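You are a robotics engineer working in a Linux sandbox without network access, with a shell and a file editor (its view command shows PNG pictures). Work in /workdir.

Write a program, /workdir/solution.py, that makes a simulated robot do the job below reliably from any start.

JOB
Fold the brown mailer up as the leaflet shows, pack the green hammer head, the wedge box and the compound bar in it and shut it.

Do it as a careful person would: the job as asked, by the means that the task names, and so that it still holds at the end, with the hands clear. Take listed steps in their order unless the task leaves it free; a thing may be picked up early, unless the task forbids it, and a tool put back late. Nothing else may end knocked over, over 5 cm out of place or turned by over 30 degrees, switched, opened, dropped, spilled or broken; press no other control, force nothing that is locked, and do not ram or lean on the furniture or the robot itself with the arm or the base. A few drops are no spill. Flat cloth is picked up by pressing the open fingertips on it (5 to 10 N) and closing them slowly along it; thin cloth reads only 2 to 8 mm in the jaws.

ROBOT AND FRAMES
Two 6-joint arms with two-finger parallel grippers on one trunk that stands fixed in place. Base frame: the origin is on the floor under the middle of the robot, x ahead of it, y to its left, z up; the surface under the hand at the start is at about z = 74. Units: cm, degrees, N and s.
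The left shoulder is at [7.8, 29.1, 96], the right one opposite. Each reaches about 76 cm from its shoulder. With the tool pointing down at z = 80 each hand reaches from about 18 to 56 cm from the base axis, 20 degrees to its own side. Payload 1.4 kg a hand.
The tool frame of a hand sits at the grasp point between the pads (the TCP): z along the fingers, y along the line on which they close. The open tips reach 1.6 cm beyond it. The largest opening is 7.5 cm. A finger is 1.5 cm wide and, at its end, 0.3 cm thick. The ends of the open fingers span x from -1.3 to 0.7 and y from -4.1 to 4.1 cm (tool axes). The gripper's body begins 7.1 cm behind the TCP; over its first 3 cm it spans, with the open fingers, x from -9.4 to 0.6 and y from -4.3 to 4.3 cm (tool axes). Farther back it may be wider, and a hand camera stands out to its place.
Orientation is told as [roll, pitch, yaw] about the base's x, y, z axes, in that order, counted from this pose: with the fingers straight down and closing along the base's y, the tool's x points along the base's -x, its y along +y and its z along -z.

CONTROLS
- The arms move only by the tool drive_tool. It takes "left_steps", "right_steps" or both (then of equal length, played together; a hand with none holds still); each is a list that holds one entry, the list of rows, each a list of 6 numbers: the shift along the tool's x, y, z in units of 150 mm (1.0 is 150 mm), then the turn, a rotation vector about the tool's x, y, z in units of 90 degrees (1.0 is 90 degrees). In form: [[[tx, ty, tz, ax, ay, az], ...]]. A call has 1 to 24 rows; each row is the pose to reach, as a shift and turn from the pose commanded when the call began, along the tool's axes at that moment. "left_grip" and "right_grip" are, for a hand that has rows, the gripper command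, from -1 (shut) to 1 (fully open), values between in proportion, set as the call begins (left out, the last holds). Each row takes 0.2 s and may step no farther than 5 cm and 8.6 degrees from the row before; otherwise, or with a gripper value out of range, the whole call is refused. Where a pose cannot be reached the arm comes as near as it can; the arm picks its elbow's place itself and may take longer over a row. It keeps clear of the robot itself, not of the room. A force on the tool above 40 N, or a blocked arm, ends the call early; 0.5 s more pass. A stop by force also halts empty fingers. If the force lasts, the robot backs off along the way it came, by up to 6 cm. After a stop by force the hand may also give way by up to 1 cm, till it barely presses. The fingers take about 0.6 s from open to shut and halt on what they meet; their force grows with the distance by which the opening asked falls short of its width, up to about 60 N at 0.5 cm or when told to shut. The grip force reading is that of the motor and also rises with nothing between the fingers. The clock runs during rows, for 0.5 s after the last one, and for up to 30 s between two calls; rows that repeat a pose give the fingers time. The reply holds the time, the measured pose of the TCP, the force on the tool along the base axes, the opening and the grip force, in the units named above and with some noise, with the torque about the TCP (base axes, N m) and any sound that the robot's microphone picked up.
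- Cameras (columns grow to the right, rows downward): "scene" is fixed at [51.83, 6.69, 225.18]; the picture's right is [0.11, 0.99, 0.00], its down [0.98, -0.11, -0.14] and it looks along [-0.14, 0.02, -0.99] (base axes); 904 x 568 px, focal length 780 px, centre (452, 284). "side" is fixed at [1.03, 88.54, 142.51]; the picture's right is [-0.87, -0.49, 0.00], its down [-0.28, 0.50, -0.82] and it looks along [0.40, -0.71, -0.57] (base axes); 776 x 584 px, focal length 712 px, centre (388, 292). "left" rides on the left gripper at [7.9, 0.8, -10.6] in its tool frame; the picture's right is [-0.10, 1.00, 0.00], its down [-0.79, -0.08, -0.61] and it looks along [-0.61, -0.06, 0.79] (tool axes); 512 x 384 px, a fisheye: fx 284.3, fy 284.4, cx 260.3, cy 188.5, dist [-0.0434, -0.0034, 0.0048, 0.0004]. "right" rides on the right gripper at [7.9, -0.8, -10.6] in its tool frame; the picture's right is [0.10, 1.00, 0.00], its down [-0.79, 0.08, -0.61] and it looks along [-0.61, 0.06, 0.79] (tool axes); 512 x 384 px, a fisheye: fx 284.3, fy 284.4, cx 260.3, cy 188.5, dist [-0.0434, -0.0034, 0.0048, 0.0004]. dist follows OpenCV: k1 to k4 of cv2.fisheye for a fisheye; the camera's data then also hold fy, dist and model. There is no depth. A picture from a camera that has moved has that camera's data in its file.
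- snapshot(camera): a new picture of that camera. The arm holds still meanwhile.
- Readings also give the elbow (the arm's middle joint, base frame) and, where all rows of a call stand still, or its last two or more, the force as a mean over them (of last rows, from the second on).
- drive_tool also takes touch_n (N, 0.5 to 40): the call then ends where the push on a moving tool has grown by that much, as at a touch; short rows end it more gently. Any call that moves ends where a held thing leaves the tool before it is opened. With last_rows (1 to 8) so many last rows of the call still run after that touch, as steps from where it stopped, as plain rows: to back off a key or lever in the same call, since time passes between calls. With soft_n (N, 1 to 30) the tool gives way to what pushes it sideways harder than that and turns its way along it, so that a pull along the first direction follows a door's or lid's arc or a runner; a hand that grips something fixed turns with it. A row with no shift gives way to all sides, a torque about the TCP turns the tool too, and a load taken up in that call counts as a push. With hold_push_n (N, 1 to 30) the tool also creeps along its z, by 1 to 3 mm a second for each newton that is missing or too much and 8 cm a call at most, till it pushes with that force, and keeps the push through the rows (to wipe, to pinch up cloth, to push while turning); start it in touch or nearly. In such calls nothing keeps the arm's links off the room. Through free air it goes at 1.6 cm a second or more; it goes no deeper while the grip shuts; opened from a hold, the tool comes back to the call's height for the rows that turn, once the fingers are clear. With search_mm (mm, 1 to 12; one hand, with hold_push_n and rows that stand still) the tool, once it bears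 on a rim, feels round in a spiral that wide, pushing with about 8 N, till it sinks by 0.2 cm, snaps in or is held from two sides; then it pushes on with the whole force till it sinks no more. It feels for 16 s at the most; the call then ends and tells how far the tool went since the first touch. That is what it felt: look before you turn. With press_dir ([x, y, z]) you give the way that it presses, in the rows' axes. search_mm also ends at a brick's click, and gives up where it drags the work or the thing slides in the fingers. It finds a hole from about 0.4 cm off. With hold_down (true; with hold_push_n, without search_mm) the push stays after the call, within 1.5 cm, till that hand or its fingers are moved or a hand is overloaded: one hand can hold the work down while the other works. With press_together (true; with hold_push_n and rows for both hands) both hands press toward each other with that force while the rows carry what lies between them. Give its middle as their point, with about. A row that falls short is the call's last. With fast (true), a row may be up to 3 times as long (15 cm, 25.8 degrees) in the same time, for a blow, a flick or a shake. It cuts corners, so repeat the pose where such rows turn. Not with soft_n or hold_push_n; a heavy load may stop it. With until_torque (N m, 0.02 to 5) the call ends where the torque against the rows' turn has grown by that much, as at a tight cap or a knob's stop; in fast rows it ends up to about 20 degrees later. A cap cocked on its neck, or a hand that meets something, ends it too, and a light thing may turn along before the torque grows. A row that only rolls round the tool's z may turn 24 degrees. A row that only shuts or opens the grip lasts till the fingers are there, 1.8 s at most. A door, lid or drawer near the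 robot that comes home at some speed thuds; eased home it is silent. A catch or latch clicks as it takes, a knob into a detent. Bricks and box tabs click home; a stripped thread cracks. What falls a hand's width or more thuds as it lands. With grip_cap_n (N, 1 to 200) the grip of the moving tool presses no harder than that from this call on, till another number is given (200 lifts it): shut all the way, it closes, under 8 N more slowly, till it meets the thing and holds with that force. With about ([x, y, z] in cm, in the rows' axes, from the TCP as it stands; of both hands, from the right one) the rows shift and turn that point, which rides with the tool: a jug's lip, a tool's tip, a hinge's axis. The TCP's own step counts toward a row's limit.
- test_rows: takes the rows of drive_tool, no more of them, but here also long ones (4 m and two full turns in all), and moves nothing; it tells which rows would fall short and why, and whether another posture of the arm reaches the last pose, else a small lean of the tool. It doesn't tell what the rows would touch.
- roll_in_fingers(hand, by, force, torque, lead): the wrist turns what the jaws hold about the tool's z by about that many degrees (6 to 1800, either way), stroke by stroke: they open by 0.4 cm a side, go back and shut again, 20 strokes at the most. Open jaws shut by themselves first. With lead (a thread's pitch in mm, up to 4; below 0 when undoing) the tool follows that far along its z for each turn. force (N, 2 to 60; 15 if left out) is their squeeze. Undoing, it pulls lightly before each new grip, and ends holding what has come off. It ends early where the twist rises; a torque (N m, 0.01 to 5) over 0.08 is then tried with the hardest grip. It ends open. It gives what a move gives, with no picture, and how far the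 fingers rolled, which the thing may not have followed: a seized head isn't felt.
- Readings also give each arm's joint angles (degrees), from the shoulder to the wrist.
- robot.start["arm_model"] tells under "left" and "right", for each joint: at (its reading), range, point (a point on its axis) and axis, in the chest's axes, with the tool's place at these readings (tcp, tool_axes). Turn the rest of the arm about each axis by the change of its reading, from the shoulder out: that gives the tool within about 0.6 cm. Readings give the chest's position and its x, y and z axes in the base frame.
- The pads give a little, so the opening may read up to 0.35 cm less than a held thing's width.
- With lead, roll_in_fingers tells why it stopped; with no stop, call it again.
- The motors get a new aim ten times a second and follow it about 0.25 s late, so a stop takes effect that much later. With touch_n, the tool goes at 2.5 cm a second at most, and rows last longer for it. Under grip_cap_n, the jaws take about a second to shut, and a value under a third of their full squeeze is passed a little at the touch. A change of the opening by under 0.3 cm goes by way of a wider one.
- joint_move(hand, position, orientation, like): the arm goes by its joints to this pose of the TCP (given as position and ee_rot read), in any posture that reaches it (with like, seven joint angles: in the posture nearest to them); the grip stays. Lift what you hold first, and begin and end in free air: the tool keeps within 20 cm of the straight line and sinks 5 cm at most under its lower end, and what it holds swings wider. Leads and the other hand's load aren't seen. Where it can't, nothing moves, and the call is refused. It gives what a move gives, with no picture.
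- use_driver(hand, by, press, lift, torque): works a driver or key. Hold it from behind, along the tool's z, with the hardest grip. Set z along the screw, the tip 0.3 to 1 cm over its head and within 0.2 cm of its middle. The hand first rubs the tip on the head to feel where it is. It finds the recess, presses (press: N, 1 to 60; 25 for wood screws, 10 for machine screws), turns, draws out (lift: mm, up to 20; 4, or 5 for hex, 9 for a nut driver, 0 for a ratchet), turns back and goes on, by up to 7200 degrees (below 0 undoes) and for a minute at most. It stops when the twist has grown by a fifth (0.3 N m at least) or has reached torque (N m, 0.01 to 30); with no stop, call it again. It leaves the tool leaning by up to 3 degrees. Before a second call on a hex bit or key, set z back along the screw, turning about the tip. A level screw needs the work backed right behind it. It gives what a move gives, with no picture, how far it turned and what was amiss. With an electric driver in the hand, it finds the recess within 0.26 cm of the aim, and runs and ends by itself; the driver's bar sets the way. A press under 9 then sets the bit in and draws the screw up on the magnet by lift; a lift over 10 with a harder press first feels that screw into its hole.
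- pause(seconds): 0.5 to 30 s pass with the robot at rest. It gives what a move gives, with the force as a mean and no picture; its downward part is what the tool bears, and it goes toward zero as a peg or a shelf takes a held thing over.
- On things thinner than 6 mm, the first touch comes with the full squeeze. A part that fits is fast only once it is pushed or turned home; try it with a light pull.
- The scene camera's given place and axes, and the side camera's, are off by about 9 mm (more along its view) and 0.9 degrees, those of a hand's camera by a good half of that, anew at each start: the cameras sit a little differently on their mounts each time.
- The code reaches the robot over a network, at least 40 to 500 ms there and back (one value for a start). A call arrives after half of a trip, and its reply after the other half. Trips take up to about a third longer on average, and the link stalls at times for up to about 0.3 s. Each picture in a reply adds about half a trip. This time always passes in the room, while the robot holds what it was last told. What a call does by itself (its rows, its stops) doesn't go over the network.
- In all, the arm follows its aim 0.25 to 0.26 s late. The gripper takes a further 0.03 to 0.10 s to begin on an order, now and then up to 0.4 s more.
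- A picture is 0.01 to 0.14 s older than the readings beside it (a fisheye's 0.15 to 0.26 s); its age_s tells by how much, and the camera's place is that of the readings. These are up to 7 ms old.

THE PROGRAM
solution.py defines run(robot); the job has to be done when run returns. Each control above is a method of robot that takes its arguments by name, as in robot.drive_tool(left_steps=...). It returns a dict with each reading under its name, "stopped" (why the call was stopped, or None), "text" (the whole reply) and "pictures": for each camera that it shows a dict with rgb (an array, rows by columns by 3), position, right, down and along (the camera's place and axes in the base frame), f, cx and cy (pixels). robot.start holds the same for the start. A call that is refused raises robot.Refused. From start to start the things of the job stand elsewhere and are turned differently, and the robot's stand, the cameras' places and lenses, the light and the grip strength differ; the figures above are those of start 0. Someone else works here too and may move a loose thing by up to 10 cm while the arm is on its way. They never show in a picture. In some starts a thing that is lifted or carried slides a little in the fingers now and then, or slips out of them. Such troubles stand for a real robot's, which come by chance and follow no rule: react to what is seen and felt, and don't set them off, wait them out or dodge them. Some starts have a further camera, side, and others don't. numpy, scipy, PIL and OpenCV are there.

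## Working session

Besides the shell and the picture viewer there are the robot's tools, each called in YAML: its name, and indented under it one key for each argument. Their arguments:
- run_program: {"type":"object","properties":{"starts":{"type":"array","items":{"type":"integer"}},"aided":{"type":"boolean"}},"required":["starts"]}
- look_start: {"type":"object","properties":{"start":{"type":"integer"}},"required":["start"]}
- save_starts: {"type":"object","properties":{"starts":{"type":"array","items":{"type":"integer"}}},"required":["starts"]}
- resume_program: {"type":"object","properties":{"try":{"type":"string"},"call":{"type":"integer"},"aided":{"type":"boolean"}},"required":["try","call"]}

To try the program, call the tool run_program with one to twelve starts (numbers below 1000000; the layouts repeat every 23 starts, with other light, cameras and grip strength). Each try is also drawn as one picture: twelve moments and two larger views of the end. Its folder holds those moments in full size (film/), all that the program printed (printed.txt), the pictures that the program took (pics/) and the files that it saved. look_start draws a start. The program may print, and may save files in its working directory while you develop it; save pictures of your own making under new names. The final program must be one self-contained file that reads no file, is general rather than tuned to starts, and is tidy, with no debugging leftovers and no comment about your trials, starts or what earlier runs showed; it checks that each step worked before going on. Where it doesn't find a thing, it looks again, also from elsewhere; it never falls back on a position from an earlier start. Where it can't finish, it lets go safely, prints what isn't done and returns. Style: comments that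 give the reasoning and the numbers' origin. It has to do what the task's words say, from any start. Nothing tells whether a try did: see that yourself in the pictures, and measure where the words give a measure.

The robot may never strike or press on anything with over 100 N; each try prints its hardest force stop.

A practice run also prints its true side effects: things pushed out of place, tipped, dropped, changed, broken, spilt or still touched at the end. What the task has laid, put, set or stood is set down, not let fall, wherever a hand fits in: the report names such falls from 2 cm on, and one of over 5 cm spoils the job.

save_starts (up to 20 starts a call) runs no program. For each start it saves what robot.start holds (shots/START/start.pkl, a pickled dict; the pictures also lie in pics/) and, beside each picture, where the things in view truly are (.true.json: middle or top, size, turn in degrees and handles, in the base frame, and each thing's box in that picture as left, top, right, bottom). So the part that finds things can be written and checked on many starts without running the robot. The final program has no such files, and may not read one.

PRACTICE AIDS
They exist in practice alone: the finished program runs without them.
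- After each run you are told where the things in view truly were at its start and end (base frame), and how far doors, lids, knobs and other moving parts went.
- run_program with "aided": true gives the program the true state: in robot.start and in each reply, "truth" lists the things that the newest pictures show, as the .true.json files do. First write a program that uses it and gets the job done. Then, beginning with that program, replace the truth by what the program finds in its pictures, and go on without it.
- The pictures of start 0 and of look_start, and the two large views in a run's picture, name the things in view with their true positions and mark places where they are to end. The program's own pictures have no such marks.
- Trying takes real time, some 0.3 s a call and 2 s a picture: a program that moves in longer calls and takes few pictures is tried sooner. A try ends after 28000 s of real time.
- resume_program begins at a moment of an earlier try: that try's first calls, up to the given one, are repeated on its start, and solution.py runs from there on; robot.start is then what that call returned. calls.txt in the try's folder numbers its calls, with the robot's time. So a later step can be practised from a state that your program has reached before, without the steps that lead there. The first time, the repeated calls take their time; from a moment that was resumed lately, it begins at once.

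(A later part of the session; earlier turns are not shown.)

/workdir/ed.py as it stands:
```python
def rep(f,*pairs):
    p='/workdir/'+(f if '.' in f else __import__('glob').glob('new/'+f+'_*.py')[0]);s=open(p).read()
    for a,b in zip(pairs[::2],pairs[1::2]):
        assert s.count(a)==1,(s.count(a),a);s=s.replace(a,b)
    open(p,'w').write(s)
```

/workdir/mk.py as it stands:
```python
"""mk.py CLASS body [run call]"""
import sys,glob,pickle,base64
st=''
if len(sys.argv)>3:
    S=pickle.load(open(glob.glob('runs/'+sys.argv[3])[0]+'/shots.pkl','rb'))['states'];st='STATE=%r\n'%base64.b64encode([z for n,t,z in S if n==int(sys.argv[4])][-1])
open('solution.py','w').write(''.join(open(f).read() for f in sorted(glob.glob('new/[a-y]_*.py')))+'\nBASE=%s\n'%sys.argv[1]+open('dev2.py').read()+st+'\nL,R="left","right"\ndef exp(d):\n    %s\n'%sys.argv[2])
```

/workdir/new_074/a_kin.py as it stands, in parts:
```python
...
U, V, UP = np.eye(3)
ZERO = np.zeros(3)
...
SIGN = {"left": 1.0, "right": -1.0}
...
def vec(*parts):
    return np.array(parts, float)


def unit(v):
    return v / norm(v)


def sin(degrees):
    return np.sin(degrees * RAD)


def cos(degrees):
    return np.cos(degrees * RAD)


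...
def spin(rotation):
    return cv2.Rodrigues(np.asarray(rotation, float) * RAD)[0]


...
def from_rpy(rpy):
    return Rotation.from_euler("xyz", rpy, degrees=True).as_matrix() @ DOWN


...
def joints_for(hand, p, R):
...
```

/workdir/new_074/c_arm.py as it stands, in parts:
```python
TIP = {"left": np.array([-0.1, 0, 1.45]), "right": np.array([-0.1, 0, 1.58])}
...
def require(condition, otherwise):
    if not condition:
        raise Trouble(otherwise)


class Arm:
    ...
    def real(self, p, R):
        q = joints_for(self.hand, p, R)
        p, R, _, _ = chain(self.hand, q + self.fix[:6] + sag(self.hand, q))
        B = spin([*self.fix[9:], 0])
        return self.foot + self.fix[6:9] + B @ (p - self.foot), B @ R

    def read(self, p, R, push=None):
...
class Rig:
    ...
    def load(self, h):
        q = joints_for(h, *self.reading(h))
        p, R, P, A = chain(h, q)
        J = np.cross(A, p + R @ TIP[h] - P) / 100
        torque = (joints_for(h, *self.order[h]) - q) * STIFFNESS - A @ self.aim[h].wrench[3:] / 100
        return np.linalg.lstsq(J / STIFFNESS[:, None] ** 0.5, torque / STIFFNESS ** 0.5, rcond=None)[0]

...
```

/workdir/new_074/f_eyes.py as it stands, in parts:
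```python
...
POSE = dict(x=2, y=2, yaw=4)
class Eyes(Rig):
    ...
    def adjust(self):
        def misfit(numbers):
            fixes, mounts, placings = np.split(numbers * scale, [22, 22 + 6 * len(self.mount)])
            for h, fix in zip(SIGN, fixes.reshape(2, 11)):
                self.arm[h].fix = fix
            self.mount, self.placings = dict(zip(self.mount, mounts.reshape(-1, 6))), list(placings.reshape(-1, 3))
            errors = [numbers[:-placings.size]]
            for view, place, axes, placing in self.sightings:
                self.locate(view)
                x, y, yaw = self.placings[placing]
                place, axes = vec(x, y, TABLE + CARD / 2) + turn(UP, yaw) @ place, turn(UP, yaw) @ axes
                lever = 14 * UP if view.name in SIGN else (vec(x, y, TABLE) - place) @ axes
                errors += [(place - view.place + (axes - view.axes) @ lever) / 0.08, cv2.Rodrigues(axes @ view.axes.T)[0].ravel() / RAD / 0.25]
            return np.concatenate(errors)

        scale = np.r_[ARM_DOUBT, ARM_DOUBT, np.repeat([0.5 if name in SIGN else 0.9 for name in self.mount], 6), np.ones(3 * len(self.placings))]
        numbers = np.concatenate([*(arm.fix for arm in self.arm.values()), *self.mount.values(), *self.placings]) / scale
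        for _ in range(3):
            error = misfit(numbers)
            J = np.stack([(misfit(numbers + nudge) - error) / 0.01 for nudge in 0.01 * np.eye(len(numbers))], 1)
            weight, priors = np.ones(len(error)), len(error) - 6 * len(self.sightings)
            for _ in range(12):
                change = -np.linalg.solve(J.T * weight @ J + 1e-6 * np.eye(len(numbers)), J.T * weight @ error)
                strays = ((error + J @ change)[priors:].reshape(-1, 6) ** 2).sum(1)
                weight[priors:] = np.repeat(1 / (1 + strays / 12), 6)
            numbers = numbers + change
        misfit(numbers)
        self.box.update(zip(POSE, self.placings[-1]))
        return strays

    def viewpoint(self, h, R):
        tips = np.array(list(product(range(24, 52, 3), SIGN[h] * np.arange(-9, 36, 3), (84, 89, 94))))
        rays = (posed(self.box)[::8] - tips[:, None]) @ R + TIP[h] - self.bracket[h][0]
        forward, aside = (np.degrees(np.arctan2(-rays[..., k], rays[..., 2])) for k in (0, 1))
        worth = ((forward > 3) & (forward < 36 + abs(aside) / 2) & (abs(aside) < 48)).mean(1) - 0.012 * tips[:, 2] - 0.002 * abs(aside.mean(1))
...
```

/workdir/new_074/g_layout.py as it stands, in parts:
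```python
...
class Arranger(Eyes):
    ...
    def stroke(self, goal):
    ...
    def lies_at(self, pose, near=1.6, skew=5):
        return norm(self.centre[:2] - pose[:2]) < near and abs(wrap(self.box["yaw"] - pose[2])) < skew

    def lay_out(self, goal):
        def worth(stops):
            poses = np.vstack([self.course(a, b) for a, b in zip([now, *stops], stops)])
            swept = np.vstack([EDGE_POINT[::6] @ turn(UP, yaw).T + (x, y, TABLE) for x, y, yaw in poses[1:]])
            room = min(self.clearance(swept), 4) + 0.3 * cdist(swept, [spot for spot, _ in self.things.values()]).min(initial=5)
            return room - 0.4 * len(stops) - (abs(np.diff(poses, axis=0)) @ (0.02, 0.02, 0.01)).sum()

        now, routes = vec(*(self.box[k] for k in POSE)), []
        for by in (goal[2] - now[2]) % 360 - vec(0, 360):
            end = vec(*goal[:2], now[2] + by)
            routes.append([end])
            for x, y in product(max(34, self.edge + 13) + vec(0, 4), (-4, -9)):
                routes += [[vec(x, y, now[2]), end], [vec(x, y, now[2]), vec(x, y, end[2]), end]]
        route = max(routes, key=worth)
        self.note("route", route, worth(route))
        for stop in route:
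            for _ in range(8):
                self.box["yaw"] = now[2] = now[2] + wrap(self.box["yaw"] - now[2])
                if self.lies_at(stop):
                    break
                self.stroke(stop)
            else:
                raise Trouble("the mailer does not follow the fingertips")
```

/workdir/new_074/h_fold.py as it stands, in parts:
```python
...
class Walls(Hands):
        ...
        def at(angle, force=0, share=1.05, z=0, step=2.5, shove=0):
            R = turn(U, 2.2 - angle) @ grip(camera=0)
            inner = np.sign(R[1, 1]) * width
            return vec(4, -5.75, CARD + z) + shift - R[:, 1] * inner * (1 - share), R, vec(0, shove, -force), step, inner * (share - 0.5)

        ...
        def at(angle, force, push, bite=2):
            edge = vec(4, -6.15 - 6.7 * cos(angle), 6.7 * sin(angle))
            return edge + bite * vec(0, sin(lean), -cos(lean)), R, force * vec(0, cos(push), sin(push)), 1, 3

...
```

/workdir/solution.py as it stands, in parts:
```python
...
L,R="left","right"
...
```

```bash
cd /workdir; grep -n '^#' runs/074_start12/notes.txt | tr '\n' ' '; sed -n '/^#488 /,/^#.* pack/p' runs/074_start12/notes.txt | grep SEE | cut -c1-150; grep -c stroke runs/07[14]_*/notes.txt | tr '\n' ' '; cat > /tmp/a.py <<'E'
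import pickle,sys,numpy as np
exec(''.join(open('new/'+f).read() for f in ('a_kin.py','b_body.py','c_arm.py')))
np.set_printoptions(precision=1,suppress=True,linewidth=200)
d='runs/074_start12/';L=pickle.load(open(d+'log.pkl','rb'));S=pickle.load(open(d+'shots.pkl','rb'))
arm={h:Arm(h) for h in SIGN}
for h in SIGN: arm[h].fix=S['fix'][h]
for i in range(84,122):
    n,kw,r=L[i]
    if n=='drive_tool':
        o=[]
        for h in SIGN:
            p,R=arm[h].real(np.array(r[h+'_position']),from_rpy(r[h+'_ee_rot']));o+=[p+R@TIP[h]-(0,0,74),R[:,2].round(2),np.array(r[h+'_ft_force'])]
        print(i,*o)
print(S['shots'][30]['items'], S['edge'])
E
python3 /tmp/a.py
```

```text
6:#54 set_aside wedge box 9:#69 set_aside compound bar 12:#84 lay_out (40.0, -4.0, -86.0) 24:#177 lay_out (40.0, -4.0, -86.0) 33:#274 raise_front 43:#311 crease_front 46:#328 raise_back 53:#360 crease_back 56:#386 fold_ears left 62:#440 fold_ears right 68:#488 lock_side right 90:#537 lock_side left 109:#589 pack green hammer head 116:#611 pack wedge box 122:#630 pack compound bar 128:#649 close 129:#649 fold_wing left 140:#684 fold_wing right 151:#723 bend_flap right 155:#741 shut   SEE 68 0.86 | t533 38.7 0.8 -90
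  SEE 69 0.95 | t561 38.2 1.6 -88 fr=81 ba=86 Rfe=91 Rbe=90 Rw=90 Rr=42 Rl=10
  SEE 70 0.94 !Lbe 69.1 | t591 38.4 1.6 -88 fr=88 Rl=99
  SEE 71 0.96 !Lbe 69.2 | t596 38.6 1.4 -88 Rr=80
  SEE 72 0.91 !Lbe 69.4 | t604 38.7 1.4 -88
  SEE 73 0.94 | t639 38.5 1.1 -88 Lfe=90 Lr=80 Ll=99
  SEE 74 0.97 | t645 38.5 1.1 -88 Lbe=90 Lw=90
runs/071_start12/notes.txt:6 runs/071_start13/notes.txt:2 runs/071_start14/notes.txt:3 runs/071_start15/notes.txt:8 runs/071_start16/notes.txt:2 runs/071_start17/notes.txt:4 runs/071_start18/notes.txt:1 runs/071_start20/notes.txt:3 runs/071_start21/notes.txt:5 runs/071_start22/notes.txt:2 runs/071_start3/notes.txt:3 runs/074_start1/notes.txt:5 runs/074_start10/notes.txt:1 runs/074_start12/notes.txt:14 runs/074_start19/notes.txt:3 runs/074_start2/notes.txt:5 runs/074_start22/notes.txt:2 runs/074_start4/notes.txt:2 runs/074_start5/notes.txt:3 86 [41.  33.3  0.3] [ 0. -0. -1.] [3.1 1.  3.4] [32.5 -7.8  0.1] [-0. -0. -1.] [2.1 1.6 2.5]
87 [43.5 16.2  0.2] [ 0.  0. -1.] [-1.7  2.9  3.4] [ 33.8 -25.   -0.2] [-0. -0. -1.] [2.8 3.7 0.7]
88 [42.3 16.7  5.9] [ 0.  0. -1.] [-0.3  0.6 -0.2] [ 33.9 -24.9   6.1] [-0.  0. -1.] [ 2.   0.3 -1.9]
97 [45.2 21.5  0.2] [-0. -0. -1.] [ 0.3 -0.4  4. ] [ 29.7 -17.8   0.1] [-0.  0. -1.] [0.5 0.9 2.7]
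98 [43.7 16.6  0.3] [ 0.  0. -1.] [3.  2.6 3.5] [ 34.1 -25.5  -0.2] [ 0. -0. -1.] [-1.3  0.3  1.3]
99 [42.5 16.7  5.8] [ 0.  0. -1.] [-0.1  0.6 -0.6] [ 33.8 -25.1   6.1] [-0. -0. -1.] [-0.2  0.2 -0.3]
108 [46.  19.9  0.2] [ 0. -0. -1.] [-1.5 -0.2  4.5] [ 29.4 -18.8   0.1] [-0.  0. -1.] [ 0.1 -0.1  4.9]
109 [43.7 16.9  0.3] [ 0.  0. -1.] [4.  2.  5.2] [ 34.  -25.7  -0.1] [ 0. -0. -1.] [-1.  -0.6 -1.4]
110 [42.4 16.6  5.9] [-0.  0. -1.] [-0.5 -0.3 -1.8] [ 33.8 -25.2   6. ] [-0. -0. -1.] [ 0.8  0.  -1.9]
119 [46.2 19.3  0.2] [ 0. -0. -1.] [ 1.6 -1.5  5.1] [ 29.4 -19.4   0.1] [-0.  0. -1.] [-0.2 -0.4  3.3]
120 [43.8 16.7  0.3] [ 0.1  0.  -1. ] [2.5 1.1 3.1] [ 34.1 -25.1   0.1] [ 0. -0. -1.] [2.2 1.4 1.9]
121 [42.3 16.8  6. ] [-0.  0. -1.] [ 0.4 -0.1 -1.7] [ 33.9 -24.9   6. ] [-0. -0. -1.] [ 2.2  0.1 -1. ]
{'green hammer head': (41.1, 40.8, 75.1, -73.0, 0), 'wedge box': (40.4, -46.1, 74.9, 153.0, 0), 'compound bar': (52.0, -45.9, 74.9, -20.0, 0)} 18.0
```

View /workdir/runs/074_start12/film.png

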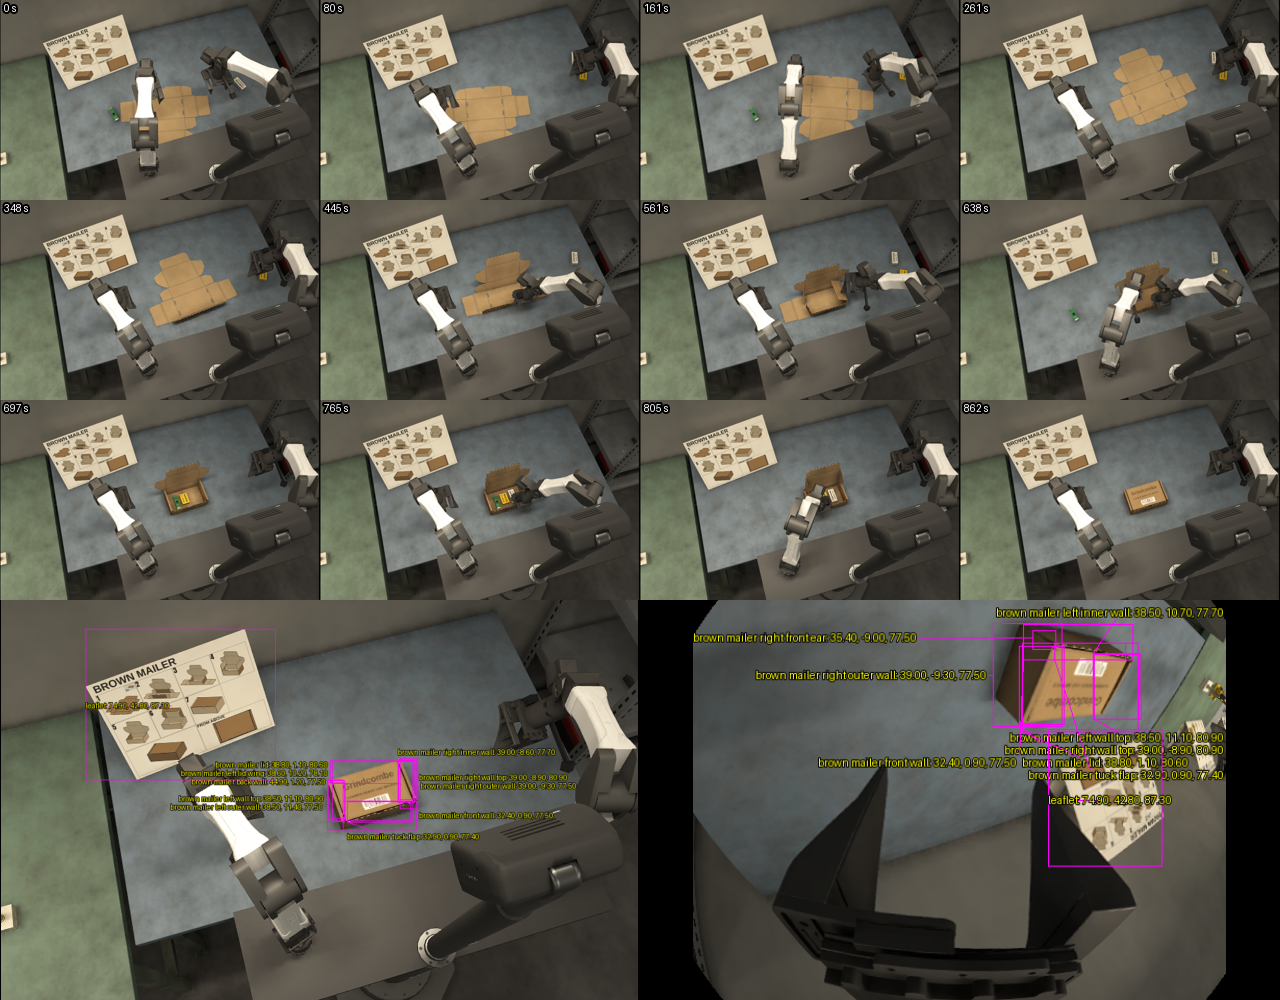

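```bash
cd /workdir; cat > /tmp/e.py <<'E'
from ed import rep
rep('g','def stroke(self, goal):','def stroke(self, goal, force):',
'np.r_[2.5 * unit(pull) - 5 * UP, ZERO]','force * np.r_[unit(pull) / 2 - UP, ZERO]',
'            for _ in range(8):\n','            for force in (9, 9, 9, 9, 12, 12, 14, 14):\n','self.stroke(stop)','self.stroke(stop, force)')
E
PYTHONPATH=. python3 /tmp/e.py; python3 mk.py Folder "d.lay_out((40,-4,-86))" 074_start12 84
```

```text
(no output)
```

resume_program:
  try: "074_start12"
  call: 84
  aided: true

```text
start 12: the program ran to its end; ended at 176 s after 89 calls; force stops 1, the hardest at 40 N; side effects: none; picture: runs/075_start12/film.png
truly, at the start (base frame, cm): brown mailer middle [36.8, 13.2, 74.1], turned 79.0 degrees; green hammer head middle [41.1, 40.8, 75.1], turned -73.0 degrees; brown mailer inside top [36.4, 13.3, 74.3], turned 79.0 degrees; wedge box middle [52.0, -25.3, 74.9], turned 179.0 degrees; compound bar middle [39.1, -31.3, 74.9], turned 20.0 degrees; brown mailer left inner wall middle [32.7, -7.4, 74.1], turned to 0.0 degrees (shut 90.0, open 0.0); brown mailer left wall top middle [33.4, -3.9, 74.1], turned to 0.0 degrees (shut 90.0, open 0.0); brown mailer right back ear middle [30.0, 27.5, 74.1], turned to 0.0 degrees (shut 90.0, open 0.0); brown mailer left outer wall middle [34.1, -0.2, 74.1], turned to 0.0 degrees (shut 90.0, open 0.0); brown mailer back wall middle [27.4, 15.0, 74.1], turned to -0.0 degrees (shut 90.0, open 0.0); brown mailer right outer wall middle [39.4, 26.7, 74.1], turned to 0.0 degrees (shut 90.0, open 0.0); brown mailer right wall top middle [40.1, 30.3, 74.1], turned to 0.0 degrees (shut 90.0, open 0.0); brown mailer left back ear middle [25.1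, 2.5, 74.1], turned to 0.0 degrees (shut 90.0, open 0.0); brown mailer left front ear middle [43.5, -1.1, 74.1], turned to -0.0 degrees (shut 90.0, open 0.0); brown mailer right lid wing middle [20.4, 28.3, 74.1], turned to 0.0 degrees (shut 90.0, open 0.0); brown mailer right inner wall middle [40.8, 33.8, 74.1], turned to 0.0 degrees (shut 90.0, open 0.0)
truly, at the end (base frame, cm): brown mailer middle [40.0, -3.1, 74.2], turned 74.0 degrees; green hammer head middle [41.1, 40.8, 75.1], turned -73.0 degrees; brown mailer inside top [39.6, -3.0, 74.3], turned 74.0 degrees; wedge box middle [40.4, -46.1, 74.9], turned 153.0 degrees; compound bar middle [52.0, -45.9, 74.9], turned -20.0 degrees; brown mailer left inner wall middle [34.1, -23.3, 74.2], turned to 0.2 degrees (shut 90.0, open 0.0); brown mailer left wall top middle [35.1, -19.8, 74.2], turned to -0.2 degrees (shut 90.0, open 0.0); brown mailer left outer wall middle [36.1, -16.3, 74.2], turned to 0.0 degrees (shut 90.0, open 0.0); brown mailer left front ear middle [45.4, -18.0, 74.2], turned to 0.3 degrees (shut 90.0, open 0.0); brown mailer right inner wall middle [45.9, 17.0, 74.2], turned to 0.2 degrees (shut 90.0, open 0.0); brown mailer left back ear middle [27.4, -12.7, 74.2], turned to 0.3 degrees (shut 90.0, open 0.0); brown mailer right back ear middle [34.6, 11.7, 74.2], turned to 0.2 degrees (shut 90.0, open 0.0); brown mailer right lid wing middle [25.1, 13.4, 74.2], turned to 0.2 degrees (shut 90.0, open 0.0); brown mailer right wall top middle [44.9, 13.6, 74.2], turned to -0.2 degrees (shut 90.0, open 0.0); brown mailer right outer wall middle [43.8, 10.0, 74.2], turned to 0.0 degrees (shut 90.0, open 0.0); brown mailer left lid wing middle [18.5, -9.0, 74.2], turned to 0.0 degrees (shut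 90.0, open 0.0)
truly, parts that move: brown mailer left inner wall turns from 90 (shut) to 0 (open) degrees: 0 at the start, -0.3 to 0.2 on the way, 0.2 at the end; brown mailer left wall top turns from 90 (shut) to 0 (open) degrees: 0 at the start, -0.2 to 0 on the way, -0.2 at the end; brown mailer right back ear turns from 90 (shut) to 0 (open) degrees: 0 at the start, 0 to 0.2 on the way, 0.2 at the end; brown mailer left outer wall turns from 90 (shut) to 0 (open) degrees: 0 at the start, 0 to 0.3 on the way, 0 at the end; brown mailer back wall turns from 90 (shut) to 0 (open) degrees: -0 at the start, -0 to -0 on the way, -0 at the end; brown mailer right outer wall turns from 90 (shut) to 0 (open) degrees: 0 at the start, -0.2 to 0.1 on the way, 0 at the end; brown mailer right wall top turns from 90 (shut) to 0 (open) degrees: 0 at the start, -0.4 to 0.5 on the way, -0.2 at the end; brown mailer left back ear turns from 90 (shut) to 0 (open) degrees: 0 at the start, 0 to 0.3 on the way, 0.3 at the end
FAIL slide the mailer to where both hands reach it Trouble('the mailer does not follow the fingertips') [('lay_out', 1036)]
```

```bash
cd /workdir; cat runs/075*/notes.txt | cut -c1-150; grep -h -E 'route|stroke' runs/071_start{12,15}/notes.txt runs/074_start{1,2}/notes.txt
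```

```text
  route [array([38. , -4. , 78.8]), array([ 40.,  -4., -86.])] 2.64 | t81 
  stroke [38.  -4.  78.8] | t93 38.4 0.8 68
  stroke [38.  -4.  78.8] | t105 38.8 0.1 68
  stroke [38.  -4.  78.8] | t117 39.1 -0.6 69
   >> stopped in row 6 (left hand): the force on the tool passed its limit at 40 N (the readings are from after the stop); the commanded pose is now t
  stroke [38.  -4.  78.8] | t130 39.5 -1.2 69
  stroke [38.  -4.  78.8] | t141 39.7 -1.7 70
  stroke [38.  -4.  78.8] | t152 40 -2.2 71
  stroke [38.  -4.  78.8] | t164 40 -2.7 73
  stroke [38.  -4.  78.8] | t175 40 -3.1 74
FAIL slide the mailer to where both hands reach it Trouble('the mailer does not follow the fingertips') [('lay_out', 1036)]
  route [array([ 40.,  -4., -86.])] 2.7 | t80 
  stroke [37.6  7.4 23.9] | t96 36.2 10.3 45
  stroke [37.3  5.4  1.5] | t110 36.4 7 13
  stroke [ 38.    1.5 -36.7] | t124 37.2 1.3 -26
  stroke [ 38.4  -1.4 -56. ] | t137 37.9 -1.3 -50
  stroke [ 40.  -4. -86.] | t150 38.6 -3.4 -75
  stroke [ 40.  -4. -86.] | t162 39 -3.9 -81
  route [array([ 40.,  -4., -86.])] 5.03 | t185 
  route [array([ 34.,  -9., -63.]), array([ 40.,  -4., -86.])] 3.8 | t116 
  stroke [ 34.  -9. -63.] | t133 32.9 -1.3 -75
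  stroke [ 34.  -9. -63.] | t148 33.5 -7.1 -67
  stroke [ 34.  -9. -63.] | t161 33.5 -8.7 -64
  stroke [ 40.  -4. -86.] | t176 33.8 -6.1 -70
  stroke [ 40.  -4. -86.] | t190 35 -5.3 -74
  stroke [ 40.  -4. -86.] | t204 36.8 -4.4 -79
  stroke [ 40.  -4. -86.] | t217 37.9 -4.5 -82
  stroke [ 40.  -4. -86.] | t230 38.5 -4.3 -83
  route [array([ 40.,  -4., -86.])] 5.05 | t258 
  route [array([ 36. ,  -9. , -20.4]), array([ 38., -12., -86.])] 1.45 | t87 
  stroke [ 36.   -9.  -20.4] | t102 37.6 -10.2 -20
  stroke [ 36.   -9.  -20.4] | t113 36.2 -9.4 -21
  stroke [ 37.3 -10.7 -53.2] | t127 36.5 -10.8 -45
  stroke [ 38. -12. -86.] | t141 37.4 -12.1 -80
  stroke [ 38. -12. -86.] | t153 37.6 -11.9 -84
  route [array([ 38., -12., -86.])] 3.42 | t178 
  route [array([ 40.,  -4., 274.])] 2.87 | t79 
  stroke [ 43.7  16.6 173.7] | t93 43 19.2 164
  stroke [ 41.9   7.4 218.6] | t108 42 11.7 -156
  stroke [ 41.4   3.7 238.8] | t122 42.6 7.9 -132
  stroke [ 40.  -4. 274.] | t136 41.1 1.6 -101
  stroke [ 40.  -4. 274.] | t147 39.3 -2.4 -89
  route [array([ 40.,  -4., -86.])] 5.02 | t169 
```

```bash
cd /workdir; cat > /tmp/e.py <<'E'
from ed import rep
s=open('new/g_layout.py').read()
a=s.index('        now, routes = vec(*(self.box[k] for k in POSE)), []')
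s=s[:a]+'''        for _ in range(12):
            now, routes = vec(*(self.box[k] for k in POSE)), []
            if self.lies_at(goal):
                return
            for by in (goal[2] - now[2]) % 360 - vec(0, 360):
                end = vec(*goal[:2], now[2] + by)
                routes.append([end])
                for x, y in product(max(34, self.edge + 13) + vec(0, 4), (-4, -9)):
                    routes += [[vec(x, y, now[2]), end], [vec(x, y, now[2]), vec(x, y, end[2]), end]]
            *stops, end = max(routes, key=worth)
            self.stroke(next((stop for stop in stops if not self.lies_at(stop, 2.5, 8)), end))
        require(self.lies_at(goal), "the mailer does not follow the fingertips")
'''
open('new/g_layout.py','w').write(s)
rep('g','def stroke(self, goal, force):','def stroke(self, goal):',
'force * np.r_[unit(pull) / 2 - UP, ZERO]','np.r_[3.5 * unit(pull) - 7 * UP, ZERO]')
E
PYTHONPATH=. python3 /tmp/e.py; sed -n '/^#.* fold_wing left/,/^#570/p' runs/074_start4/notes.txt | grep SEE | cut -c1-100; python3 mk.py Folder "peek(d); d.shut(); d.see()" 074_start4 570
```

```text
  SEE 71 0.9 | t561 39.1 0.1 -88
  SEE 72 0.92 | t584 39.1 0.1 -88 ba=88
  SEE 73 0.91 | t598 39.1 0.1 -88
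  SEE 74 0.97 | t604 39.1 0.1 -88 Lg=96
  SEE 75 0.95 | t611 39.2 0.1 -88 fr=86
  SEE 76 0.94 | t625 39.2 0 -88
  SEE 77 0.94 | t639 39.2 0.1 -87
  SEE 78 0.93 | t641 39.2 0.1 -87
  SEE 79 0.97 | t658 39.3 0 -87 Rg=95
```

resume_program:
  try: "074_start4"
  call: 570
  aided: true

```text
start 4: the program ran to its end; ended at 707 s after 80 calls; force stops 0; side effects: none; picture: runs/076_start4/film.png
truly, at the start (base frame, cm): brown mailer middle [25.6, -7.2, 74.1], turned -104.0 degrees; green hammer head middle [42.4, 20.8, 75.1], turned -36.0 degrees; brown mailer inside top [26.0, -7.3, 74.3], turned -104.0 degrees; wedge box middle [30.0, -42.2, 74.9], turned 130.0 degrees; compound bar middle [48.1, -35.9, 74.9], turned -30.0 degrees; brown mailer left outer wall middle [29.0, 6.0, 74.1], turned to 0.0 degrees (shut 90.0, open 0.0); brown mailer left wall top middle [29.9, 9.6, 74.1], turned to 0.0 degrees (shut 90.0, open 0.0); brown mailer left front ear middle [19.7, 7.4, 74.1], turned to -0.0 degrees (shut 90.0, open 0.0); brown mailer left back ear middle [37.8, 2.8, 74.1], turned to 0.0 degrees (shut 90.0, open 0.0); brown mailer left inner wall middle [30.8, 13.1, 74.1], turned to 0.0 degrees (shut 90.0, open 0.0); brown mailer front wall middle [16.4, -4.9, 74.1], turned to 0.0 degrees (shut 90.0, open 0.0); brown mailer back wall middle [34.8, -9.6, 74.1], turned to -0.0 degrees (shut 90.0, open 0.0); brown mailer right lid wing middle [41.1, -23.2, 74.1], turned to 0.0 degrees (shut 90.0, open 0.0); brown mailer left lid wing middle [46.8, -0.5, 74.1], turned to 0.0 degrees (shut 90.0, open 0.0); brown mailer right back ear middle [31.6, -21.9, 74.1], turned to 0.0 degrees (shut 90.0, open 0.0); brown mailer right inner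 wall middle [20.4, -27.6, 74.1], turned to 0.0 degrees (shut 90.0, open 0.0)
truly, at the end (base frame, cm): brown mailer middle [34.1, -2.2, 74.1], turned -93.0 degrees; green hammer head middle [34.9, 2.9, 75.4], turned -94.0 degrees; brown mailer inside top [34.5, -2.3, 74.3], turned -93.0 degrees; wedge box middle [35.0, -1.9, 75.2], turned 177.0 degrees; compound bar middle [35.4, -6.7, 75.2], turned -2.0 degrees; brown mailer right lid wing middle [38.1, -11.5, 86.9], turned to 94.0 degrees (shut 90.0, open 0.0); brown mailer right wall top middle [33.6, -12.2, 80.9], turned to 79.8 degrees (shut 90.0, open 0.0); brown mailer left lid wing middle [39.1, 6.6, 86.9], turned to 92.6 degrees (shut 90.0, open 0.0); brown mailer right outer wall middle [33.5, -12.6, 77.5], turned to 89.6 degrees (shut 90.0, open 0.0); brown mailer right back ear middle [37.3, -12.4, 77.7], turned to 89.5 degrees (shut 90.0, open 0.0); brown mailer right inner wall middle [33.6, -11.9, 77.7], turned to 99.5 degrees (shut 90.0, open 0.0); brown mailer right front ear middle [30.0, -12.0, 77.5], turned to 89.5 degrees (shut 90.0, open 0.0); brown mailer left wall top middle [34.6, 7.8, 80.9], turned to 79.8 degrees (shut 90.0, open 0.0); brown mailer tuck flap middle [38.9, -2.5, 94.7], turned to 52.3 degrees (shut 90.0, open 0.0); brown mailer left outer wall middle [34.6, 8.1, 77.5], turned to 89.6 degrees (shut 90.0, open 0.0); brown mailer left front ear middle [31.0, 8.0, 77.5], turned to 89.5 degrees (shut 90.0, open 0.0)
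truly, parts that move: brown mailer left outer wall turns from 90 (shut) to 0 (open) degrees: 0 at the start, -0.1 to 90.4 on the way, 89.6 at the end; brown mailer left wall top turns from 90 (shut) to 0 (open) degrees: 0 at the start, -0.1 to 89.7 on the way, 79.8 at the end; brown mailer left front ear turns from 90 (shut) to 0 (open) degrees: -0 at the start, -3.7 to 150.2 on the way, 89.5 at the end; brown mailer left back ear turns from 90 (shut) to 0 (open) degrees: 0 at the start, -10.4 to 142.1 on the way, 89.5 at the end; brown mailer left inner wall turns from 90 (shut) to 0 (open) degrees: 0 at the start, 0 to 111.7 on the way, 99.5 at the end; brown mailer front wall turns from 90 (shut) to 0 (open) degrees: 0 at the start, 0 to 139.4 on the way, 86.6 at the end; brown mailer back wall turns from 90 (shut) to 0 (open) degrees: -0 at the start, -0.1 to 142 on the way, 84 at the end; brown mailer right lid wing turns from 90 (shut) to 0 (open) degrees: 0 at the start, -0.1 to 172 on the way, 94 at the end
      stale: front back
```

```bash
cd /workdir; grep -v stale runs/076*/notes.txt | cut -c1-150; ls runs/076*/pics | grep png | tr '\n' ' '; cat mont.py
```

```text
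  s1 [0.6 0.2 1. ] [-0.   0.2  0.2] 7.24 | t671  fr=87 ba=91 li=22 fl=96 Rfe=90 Rbe=90 Rw=90 Rr=80 Rl=100 Rg=95 Lfe=90 Lbe=90 Lw=90 Lr=80 Ll=99 Lg=96
  s1 [0.8 0.2 1.5] [0.  0.2 0.2] 5.53 | t673  fl=102
  s2 30 18.23 115.66 [ 0.9 -1.9  2.4] [-0.1 -1.2  0.1] 5.45 | t677  li=5 fl=121 Lg=93
   >> stopped in row 2 (right hand): the held thing left the tool; the commanded pose is now the measured one
  s2 38 23.92 111.92 [ 0.3 -3.4  1.4] [-0.1 -1.3 -0.8] 5.61 | t680  fl=116
  s2 44 32.01 113.42 [-0.1 -4.7  0.7] [-0.  -1.  -0.6] 5.77 | t683  fl=108
  s2 51 43.57 109.82 [ 0.  -5.4  0.6] [ 0.2 -0.6 -0.3] 5.81 | t684  li=11 fl=88
   >> stopped in row 1 (right hand): the held thing left the tool; the commanded pose is now the measured one
  s2 56 49.64 104.82 [ 0.2 -5.   0.1] [ 0.3 -0.2 -0.4] 6.07 | t688  li=16
  s2 62 53.28 104.28 [-0.6 -3.4 -2.2] [ 0.3 -0.1 -0.7] 6.07 | t690  li=22
  s2 66 55.65 106.06 [-2.  -1.3 -5.5] [ 0.1 -0.2 -0.9] 6.07 | t691  li=27
  s4 [-0.3 -1.2 -1.7] 6.03 | t695  li=12 fl=92
  s5 [-0.  -4.3 -2.7] 7.5 | t698  ba=84 li=23 fl=89
  SEE 11 0.94 !Lg 102.8 | t704 34.1 -2.2 -93 fl=52
621_right.png 631_scene.png 632_side.png 633_left.png 634_right.png 636_scene.png 637_side.png 638_left.png 639_right.png 642_scene.png 643_side.png 644_left.png 645_right.png 648_scene.png 649_side.png 650_left.png 651_right.png 654_scene.png 655_side.png 656_left.png 657_right.png 659_scene.png 660_side.png 661_left.png 662_right.png 665_scene.png 666_side.png 667_left.png 668_right.png 670_scene.png 671_side.png 672_left.png 673_right.png 675_scene.png 676_side.png 677_left.png 678_right.png 682_scene.png 683_side.png 684_left.png 685_right.png 687_scene.png 688_side.png 689_left.png 690_right.png 695_side.png 696_left.png 697_right.png 698_scene.png 699_side.png 700_left.png 701_right.png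 import pickle,sys,glob,cv2,numpy as np
run=sorted(glob.glob('runs/'+sys.argv[1]+'*'))[0];I=pickle.load(open(run+'/ims.pkl','rb'));print([(i,x[0],x[1][0]) for i,x in enumerate(I)] if len(sys.argv)<3 else '')
if len(sys.argv)>2:
  out=[]
  for i in eval(sys.argv[2]):
    tag,c,p,cen=I[i];im=p['rgb']
    if c=='side':
        d=cen+[0,0,6]-np.array(p['position']);z=d@p['along'];x,y=p['cx']+p['f']*(d@p['right'])/z,p['cy']+p['f']*(d@p['down'])/z;k=400/(p['f']*50/z)
        im=cv2.warpAffine(im,np.array([[k,0,200-k*x],[0,k,150-k*y]]),(400,300),flags=cv2.INTER_CUBIC)
    else: im=cv2.resize(im,(400,300),interpolation=cv2.INTER_AREA)
    im=((im/255)**.7*255).astype(np.uint8);cv2.putText(im,'%d %s'%(i,tag),(4,16),0,.5,(255,255,0),1,cv2.LINE_AA);out.append(im)
  n=3 if len(out)!=4 else 2
  while len(out)%n: out.append(out[0]*0)
  cv2.imwrite('v/a.png',np.vstack([np.hstack(out[i:i+n]) for i in range(0,len(out),n)])[...,::-1])
```

```bash
cd /workdir; cat > mp.py <<'E'
"""mp.py RUN n n n : montage of the run's pictures, fixed cameras cropped round the station"""
import sys,glob,cv2,json,numpy as np
run=sorted(glob.glob('runs/'+sys.argv[1]+'*'))[0];out=[]
for n in sys.argv[2:]:
    f=glob.glob(run+'/pics/%03d_*.png'%int(n))[0];im=cv2.imread(f)
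    if 'side' in f or 'scene' in f:
        p=json.load(open(f[:-3]+'json'));d=np.array([39,0,82])-p['position'];z=d@p['along'];x,y=p['cx']+p['f']*(d@p['right'])/z,p['cy']+p['f']*(d@p['down'])/z;k=400/(p['f']*48/z)
        im=cv2.warpAffine(im,np.array([[k,0,200-k*x],[0,k,150-k*y]]),(400,300),flags=cv2.INTER_CUBIC)
    else: im=cv2.resize(im,(400,300),interpolation=cv2.INTER_AREA)
    im=((im/255)**.7*255).astype(np.uint8);cv2.putText(im,n,(4,16),0,.5,(255,255,0),1,cv2.LINE_AA);out.append(im)
n=3 if len(out)!=4 else 2
while len(out)%n: out.append(out[0]*0)
cv2.imwrite('v/a.png',np.vstack([np.hstack(out[i:i+n]) for i in range(0,len(out),n)]))
E
python3 mp.py 076 637 643 660 639 645 644
```

```text
(no output)
```

View /workdir/v/a.png

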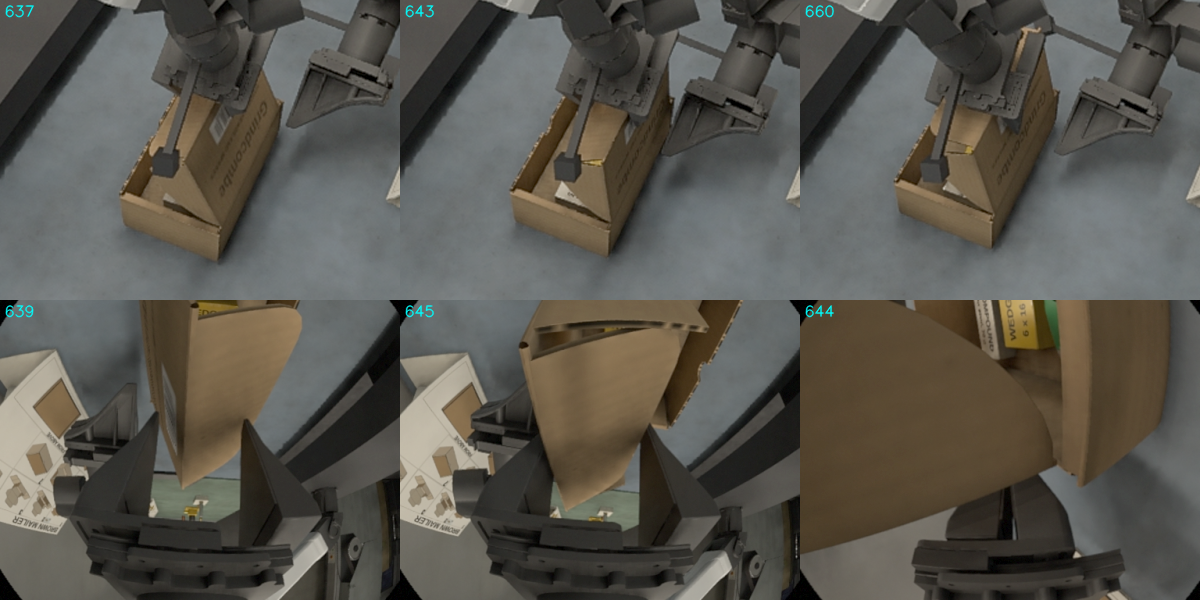

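```bash
cd /workdir; cat > tr.py <<'E'
"""tr.py RUN first last : tips (u,v,z in the true box frame of the next picture) after each move"""
import pickle,sys,glob,numpy as np
exec(''.join(open('new/'+f).read() for f in ('a_kin.py','b_body.py','c_arm.py')))
np.set_printoptions(precision=1,suppress=True,linewidth=200)
d=sorted(glob.glob('runs/'+sys.argv[1]+'*'))[0]+'/';L=pickle.load(open(d+'log.pkl','rb'));S=pickle.load(open(d+'shots.pkl','rb'))
arm={h:Arm(h) for h in SIGN}
for h in SIGN: arm[h].fix=S['fix'][h]
sh={s['call']-1:s for s in S['shots']}
for i in range(int(sys.argv[2]),min(len(L),int(sys.argv[3]))):
    n,kw,r=L[i]
    if n!='snapshot':
        o=[]
        for h in SIGN:
            p,R=arm[h].real(np.array(r[h+'_position']),from_rpy(r[h+'_ee_rot']));o+=['*'[:h+'_steps' in kw],p+R@TIP[h]-(0,0,74),np.array(r[h+'_ft_force']),r[h+'_gripper_width']]
        print(i,*o)
    elif i in sh: T=sh[i]['true'];print('     box',*[T[k] for k in ('x','y','yaw','tilt','back','lid','flap','left wing','right wing')])
E
python3 tr.py 076 6 36
```

```text
6  [47.   8.   6.3] [0.4 0.4 0. ] 0.0 * [39.7  0.3 17.8] [-5.1 -1.3  3.3] 7.23
7  [47.   8.   6.3] [-0.2  1.1  1.6] 0.0 * [39.9  0.4 16.3] [-4.2 -1.6  2.6] 7.24
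8  [47.   8.   6.3] [-0.3 -0.2  0.5] 0.0 * [40.1  0.4 16. ] [-2.1 -0.3  1.5] 7.24
     box 39.3 0.0 -87.0 0 91.1 21.8 95.7 96.3 94.6
13  [47.   8.   6.3] [-0.2  0.   0.5] 0.0 * [39.4  0.4 15.6] [0.  1.6 3.3] 5.53
     box 39.3 0.0 -87.0 0 91.1 22.0 101.6 96.3 94.6
18 * [45.7  3.6  5. ] [ 3.9 -0.5 -0.4] 0.0  [39.4  0.4 15.6] [0.1 1.9 4.6] 5.53
19  [45.7  3.6  5. ] [-0.1  0.3 -0.7] 0.0 * [40.   0.3 14.3] [-1.9 -2.   2.7] 5.45
     box 38.0 0.0 -88.0 0 91.1 5.3 121.1 92.7 94.5
24  [45.7  3.6  5. ] [-0.3 -0.1  0.2] 0.0 * [40.2  0.1 14.2] [-5.9 -3.9 -1.3] 5.46
25 * [45.5  3.6  4.9] [ 0.8 -0.1 -0.7] 0.0 * [39.2  0.2 14. ] [5.1 2.2 5.6] 5.61
     box 37.2 0.0 -87.0 0 91.1 4.7 116.5 92.7 94.5
30 * [44.9  3.5  4.9] [0.4 0.6 0.8] 0.0  [39.2  0.2 13.9] [ 2.8 -0.1  5.2] 5.61
31  [44.9  3.5  4.9] [ 0.5  0.5 -0.3] 0.0 * [38.6  0.3 12.7] [ 2.  -1.2  4.7] 5.77
     box 36.4 0.1 -88.0 0 91.1 4.3 108.5 92.7 94.5
```

```bash
cd /workdir; cat > /tmp/a.py <<'E'
import pickle,sys,numpy as np
exec(''.join(open('new/'+f).read() for f in ('a_kin.py','b_body.py','c_arm.py')))
np.set_printoptions(precision=1,suppress=True,linewidth=200)
d='runs/076_start4/';L=pickle.load(open(d+'log.pkl','rb'));h='right'
for i in range(0,26):
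    n,kw,r=L[i]
    if n=='snapshot': continue
    rd=np.array(r[h+'_position']),from_rpy(r[h+'_ee_rot'])
    if n=='joint_move' and kw['hand']==h: o=np.array(kw['position']),from_rpy(kw['orientation'])
    elif h+'_steps' in kw:
        row=np.array(kw[h+'_steps'][0][-1]);o=o[0]+o[1]@row[:3]*15,o[1]@spin(row[3:]*90)
    else: continue
    print(i,len(kw.get(h+'_steps',[[]])[0]),'order',o[0],'read',rd[0],'q',joints_for(h,*rd),'dq',joints_for(h,*o)-joints_for(h,*rd),r[h+'_grip_force'],r[h+'_moment'])
    if r['stopped']: o=rd
E
python3 /tmp/a.py; for s in runs/074_* runs/071_*; do echo $s $(grep -m3 ' s2 ' $s/notes.txt | awk '{print $3"/"$4}') $(grep -A1 '^#.* bend_flap' $s/notes.txt | tail -1 | sed 's/.*|//') $(sed -n '/^#.* shut/,$p' $s/notes.txt | grep -c held); done
```

```text
2 0 order [ 47.5  -2.7 101.9] read [ 47.2  -2.4 102.1] q [ 22.7  35.9  55.5  65.   43.3 -59.4] dq [-0.4  0.8 -0.9  0.7 -0.1 -0.4] 0.0 [-0.05, -0.04, -0.05]
3 2 order [ 47.5  -2.7 101.9] read [ 47.4  -2.4 102. ] q [ 22.7  36.8  54.1  66.2  43.3 -59.8] dq [-0.4 -0.1  0.5 -0.4 -0.1 -0. ] 0.1 [0.01, -0.02, 0.02]
4 10 order [41.  -0.8 95.7] read [41.7 -0.5 96.4] q [ 29.4  25.6  83.   46.5  49.2 -53.6] dq [ 0.3 -0.2  1.1  0.6  0.7  0.4] 0.0 [-0.01, 0.03, 0.04]
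5 3 order [39.5 -1.1 93.5] read [39.9 -0.5 94.4] q [ 32.5  24.4  87.1  45.4  55.1 -52.2] dq [ 0.1  0.5  0.5  1.3  1.3 -0.3] 0.1 [-0.05, 0.06, -0.02]
6 2 order [40.1 -1.4 91.9] read [40.  -0.6 93.4] q [ 34.1  26.1  85.4  47.2  59.9 -52.1] dq [-0.   1.4  0.4  0.5  2.6 -0.6] 0.6 [0.05, 0.13, -0.04]
7 1 order [40.7 -1.3 90.6] read [40.2 -0.4 92. ] q [ 35.5  29.9  81.7  50.3  63.7 -51.9] dq [-0.1  1.4  0.1  0.   3.1 -0.9] 0.8 [0.03, 0.16, -0.03]
8 1 order [41.1 -1.3 90.5] read [40.4 -0.4 91.7] q [ 35.8  31.   80.2  51.3  65.  -52. ] dq [-0.2  1.5 -0.2  0.   3.3 -0.9] 0.9 [0.04, 0.15, -0.05]
13 1 order [39.8 -1.3 90. ] read [39.7 -0.3 91.3] q [ 37.1  31.1  80.5  52.   67.  -51.4] dq [-0.1  1.   0.8  0.2  2.6 -0.3] 0.6 [0.04, 0.1, 0.02]
19 2 order [38.8 -1.4 88.6] read [40.2 -0.3 90.1] q [ 38.1  30.7  84.   47.1  70.6 -51.4] dq [0.1 1.4 0.4 3.2 0.3 0.5] 7.3 [0.14, -0.14, 0.19]
24 2 order [36.7 -1.5 87.3] read [40.4 -0.5 89.9] q [ 38.3  30.1  85.3  45.7  71.9 -51.4] dq [ 1.8 -1.3  7.2 -1.  -0.1  2. ] 8.7 [0.1, -0.13, 0.01]
25 5 order [36.7 -1.5 87.3] read [39.3 -0.4 89.7] q [ 39.4  27.7  89.6  42.6  72.5 -50.8] dq [ 0.7  1.1  2.9  2.2 -0.7  1.4] 9.1 [-0.01, -0.28, -0.05]
runs/074_start1 26.02/102.06 30.23/108.14 31.96/113.7 t758 38.2 0.1 -89 0
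runs/074_start10 24.29/109.61 29.81/109.29 33.7/109.47 t723 38.8 0.4 -88 1
runs/074_start12 27.97/101.15 30.76/107.99 33.98/111.26 t807 38.9 1.2 -88 1
runs/074_start19 25.17/104.82 28.91/109.77 33.13/109.24 t785 38.7 0.1 -89 0
runs/074_start2 26.57/101.98 31.27/109.2 35.32/110.56 t700 38.8 -0.4 -89 1
runs/074_start22 24.85/104.39 30.16/111.49 33.26/112.05 t660 38.2 1.1 -88 1
runs/074_start4 17.65/113.78 21.76/113.66 36.19/109.64 t641 39.2 0.1 -87 1
runs/074_start5 26.16/102.11 30.28/112.3 33.75/114.07 t646 37.6 0.2 -89 0
runs/071_start12 0
runs/071_start13 25.73/104.11 31.5/110.15 33.99/111.28 t691 38.1 0.3 -90 1
runs/071_start14 25.36/103.13 28.38/113.68 27.04/119.3 t644 39.1 0 -92 1
runs/071_start15 25.14/103.91 30.69/109.3 33.04/111.6 t870 38.3 -0.2 -91 1
runs/071_start16 27.63/103.53 32.09/109.28 33.99/111.58 t728 39.3 -0.1 -92 1
runs/071_start17 28.55/99.14 32.15/111.99 34.36/111.16 t809 38.9 -0.3 -91 fr=87 1
runs/071_start18 26.72/103.49 31.67/106.92 33.79/109.28 t813 39.5 -0.9 -88 1
runs/071_start20 29.36/99.35 31.46/108.89 33.31/113.09 t669 39.3 0.3 -91 1
runs/071_start21 27.19/101.48 30.73/110.35 35.02/111.93 t794 38.5 -0.4 -92 1
runs/071_start22 0
runs/071_start3 24.76/106.38 29.6/110.01 32.99/111.21 t847 39.2 -0.2 -91 fr=87 0
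```

```bash
cd /workdir; cat > /tmp/e.py <<'E'
from ed import rep
rep('h','lean = max(0, lid - np.degrees(np.arccos(min(1, reach / width))))','lean = max(np.interp(lid + flap, [60, 115], [0, -20]), lid - 42)',
'            reach = r * sin(flap) - 0.45 * cos(flap) + 0.35\n','',
'at(23, 102, 5.5), width=5.5,','at(23, 102, 6), width=6,',
'for push, width, lids in ((1, 5.5, (30, 38)), (2.5, 6, (44, 51, 56, 62, 66))):','for push, lids in ((1, (30, 38)), (2.5, (44, 51, 56, 62, 66))):',
'at(lid, 108, width), width=width, most=6','at(lid, 108, 6), most=6')
E
PYTHONPATH=. python3 /tmp/e.py; python3 mk.py Folder "peek(d); d.shut(); d.see()" 074_start4 570; grep -H '^#.* shut' runs/071_start14/notes.txt
```

```text
runs/071_start14/notes.txt:#622 shut
runs/071_start14/notes.txt:#654 shut
```

resume_program:
  try: "074_start4"
  call: 570
  aided: true

```text
start 4: the program ran to its end; ended at 699 s after 76 calls; force stops 0; side effects: none; picture: runs/077_start4/film.png
truly, at the start (base frame, cm): brown mailer middle [25.6, -7.2, 74.1], turned -104.0 degrees; green hammer head middle [42.4, 20.8, 75.1], turned -36.0 degrees; brown mailer inside top [26.0, -7.3, 74.3], turned -104.0 degrees; wedge box middle [30.0, -42.2, 74.9], turned 130.0 degrees; compound bar middle [48.1, -35.9, 74.9], turned -30.0 degrees; brown mailer left outer wall middle [29.0, 6.0, 74.1], turned to 0.0 degrees (shut 90.0, open 0.0); brown mailer left wall top middle [29.9, 9.6, 74.1], turned to 0.0 degrees (shut 90.0, open 0.0); brown mailer left front ear middle [19.7, 7.4, 74.1], turned to -0.0 degrees (shut 90.0, open 0.0); brown mailer left back ear middle [37.8, 2.8, 74.1], turned to 0.0 degrees (shut 90.0, open 0.0); brown mailer left inner wall middle [30.8, 13.1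, 74.1], turned to 0.0 degrees (shut 90.0, open 0.0); brown mailer front wall middle [16.4, -4.9, 74.1], turned to 0.0 degrees (shut 90.0, open 0.0); brown mailer back wall middle [34.8, -9.6, 74.1], turned to -0.0 degrees (shut 90.0, open 0.0); brown mailer right lid wing middle [41.1, -23.2, 74.1], turned to 0.0 degrees (shut 90.0, open 0.0); brown mailer left lid wing middle [46.8, -0.5, 74.1], turned to 0.0 degrees (shut 90.0, open 0.0); brown mailer right back ear middle [31.6, -21.9, 74.1], turned to 0.0 degrees (shut 90.0, open 0.0); brown mailer right inner wall middle [20.4, -27.6, 74.1], turned to 0.0 degrees (shut 90.0, open 0.0)
truly, at the end (base frame, cm): brown mailer left wall top middle [38.8, 10.0, 80.9], turned to 79.9 degrees (shut 90.0, open 0.0); brown mailer right wall top middle [39.6, -10.0, 80.9], turned to 79.8 degrees (shut 90.0, open 0.0); brown mailer left front ear middle [35.2, 9.8, 77.5], turned to 89.5 degrees (shut 90.0, open 0.0); brown mailer left outer wall middle [38.8, 10.3, 77.5], turned to 89.7 degrees (shut 90.0, open 0.0); brown mailer right front ear middle [36.0, -10.2, 77.5], turned to 89.5 degrees (shut 90.0, open 0.0); brown mailer left inner wall middle [38.8, 9.6, 77.7], turned to 99.4 degrees (shut 90.0, open 0.0); brown mailer right outer wall middle [39.6, -10.4, 77.5], turned to 89.7 degrees (shut 90.0, open 0.0); brown mailer right inner wall middle [39.6, -9.6, 77.7], turned to 99.5 degrees (shut 90.0, open 0.0); brown mailer right lid wing middle [39.6, -9.0, 78.1], turned to 94.5 degrees (shut 90.0, open 0.0); brown mailer lid middle [39.2, 0.0, 80.6], turned to 91.1 degrees (shut 90.0, open 0.0); brown mailer front wall middle [32.9, -0.3, 77.5], turned to 86.6 degrees (shut 90.0, open 0.0); brown mailer tuck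 flap middle [33.3, -0.3, 77.4], turned to 88.5 degrees (shut 90.0, open 0.0); brown mailer back wall middle [45.3, 0.2, 77.5], turned to 91.1 degrees (shut 90.0, open 0.0); leaflet middle [70.5, 28.1, 87.3], turned -89.0 degrees
truly, parts that move: brown mailer left outer wall turns from 90 (shut) to 0 (open) degrees: 0 at the start, 0 to 89.7 on the way, 89.7 at the end; brown mailer left wall top turns from 90 (shut) to 0 (open) degrees: 0 at the start, 0 to 80 on the way, 79.9 at the end; brown mailer left front ear turns from 90 (shut) to 0 (open) degrees: -0 at the start, -0 to 89.5 on the way, 89.5 at the end; brown mailer left back ear turns from 90 (shut) to 0 (open) degrees: 0 at the start, 0 to 89.6 on the way, 89.6 at the end; brown mailer left inner wall turns from 90 (shut) to 0 (open) degrees: 0 at the start, 0 to 99.4 on the way, 99.4 at the end; brown mailer front wall turns from 90 (shut) to 0 (open) degrees: 0 at the start, 0 to 86.7 on the way, 86.6 at the end; brown mailer back wall turns from 90 (shut) to 0 (open) degrees: -0 at the start, -0 to 91.2 on the way, 91.1 at the end; brown mailer right lid wing turns from 90 (shut) to 0 (open) degrees: 0 at the start, 0 to 94.6 on the way, 94.5 at the end
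  SEE 11 0.96 | t698 39.2 0 -88
```

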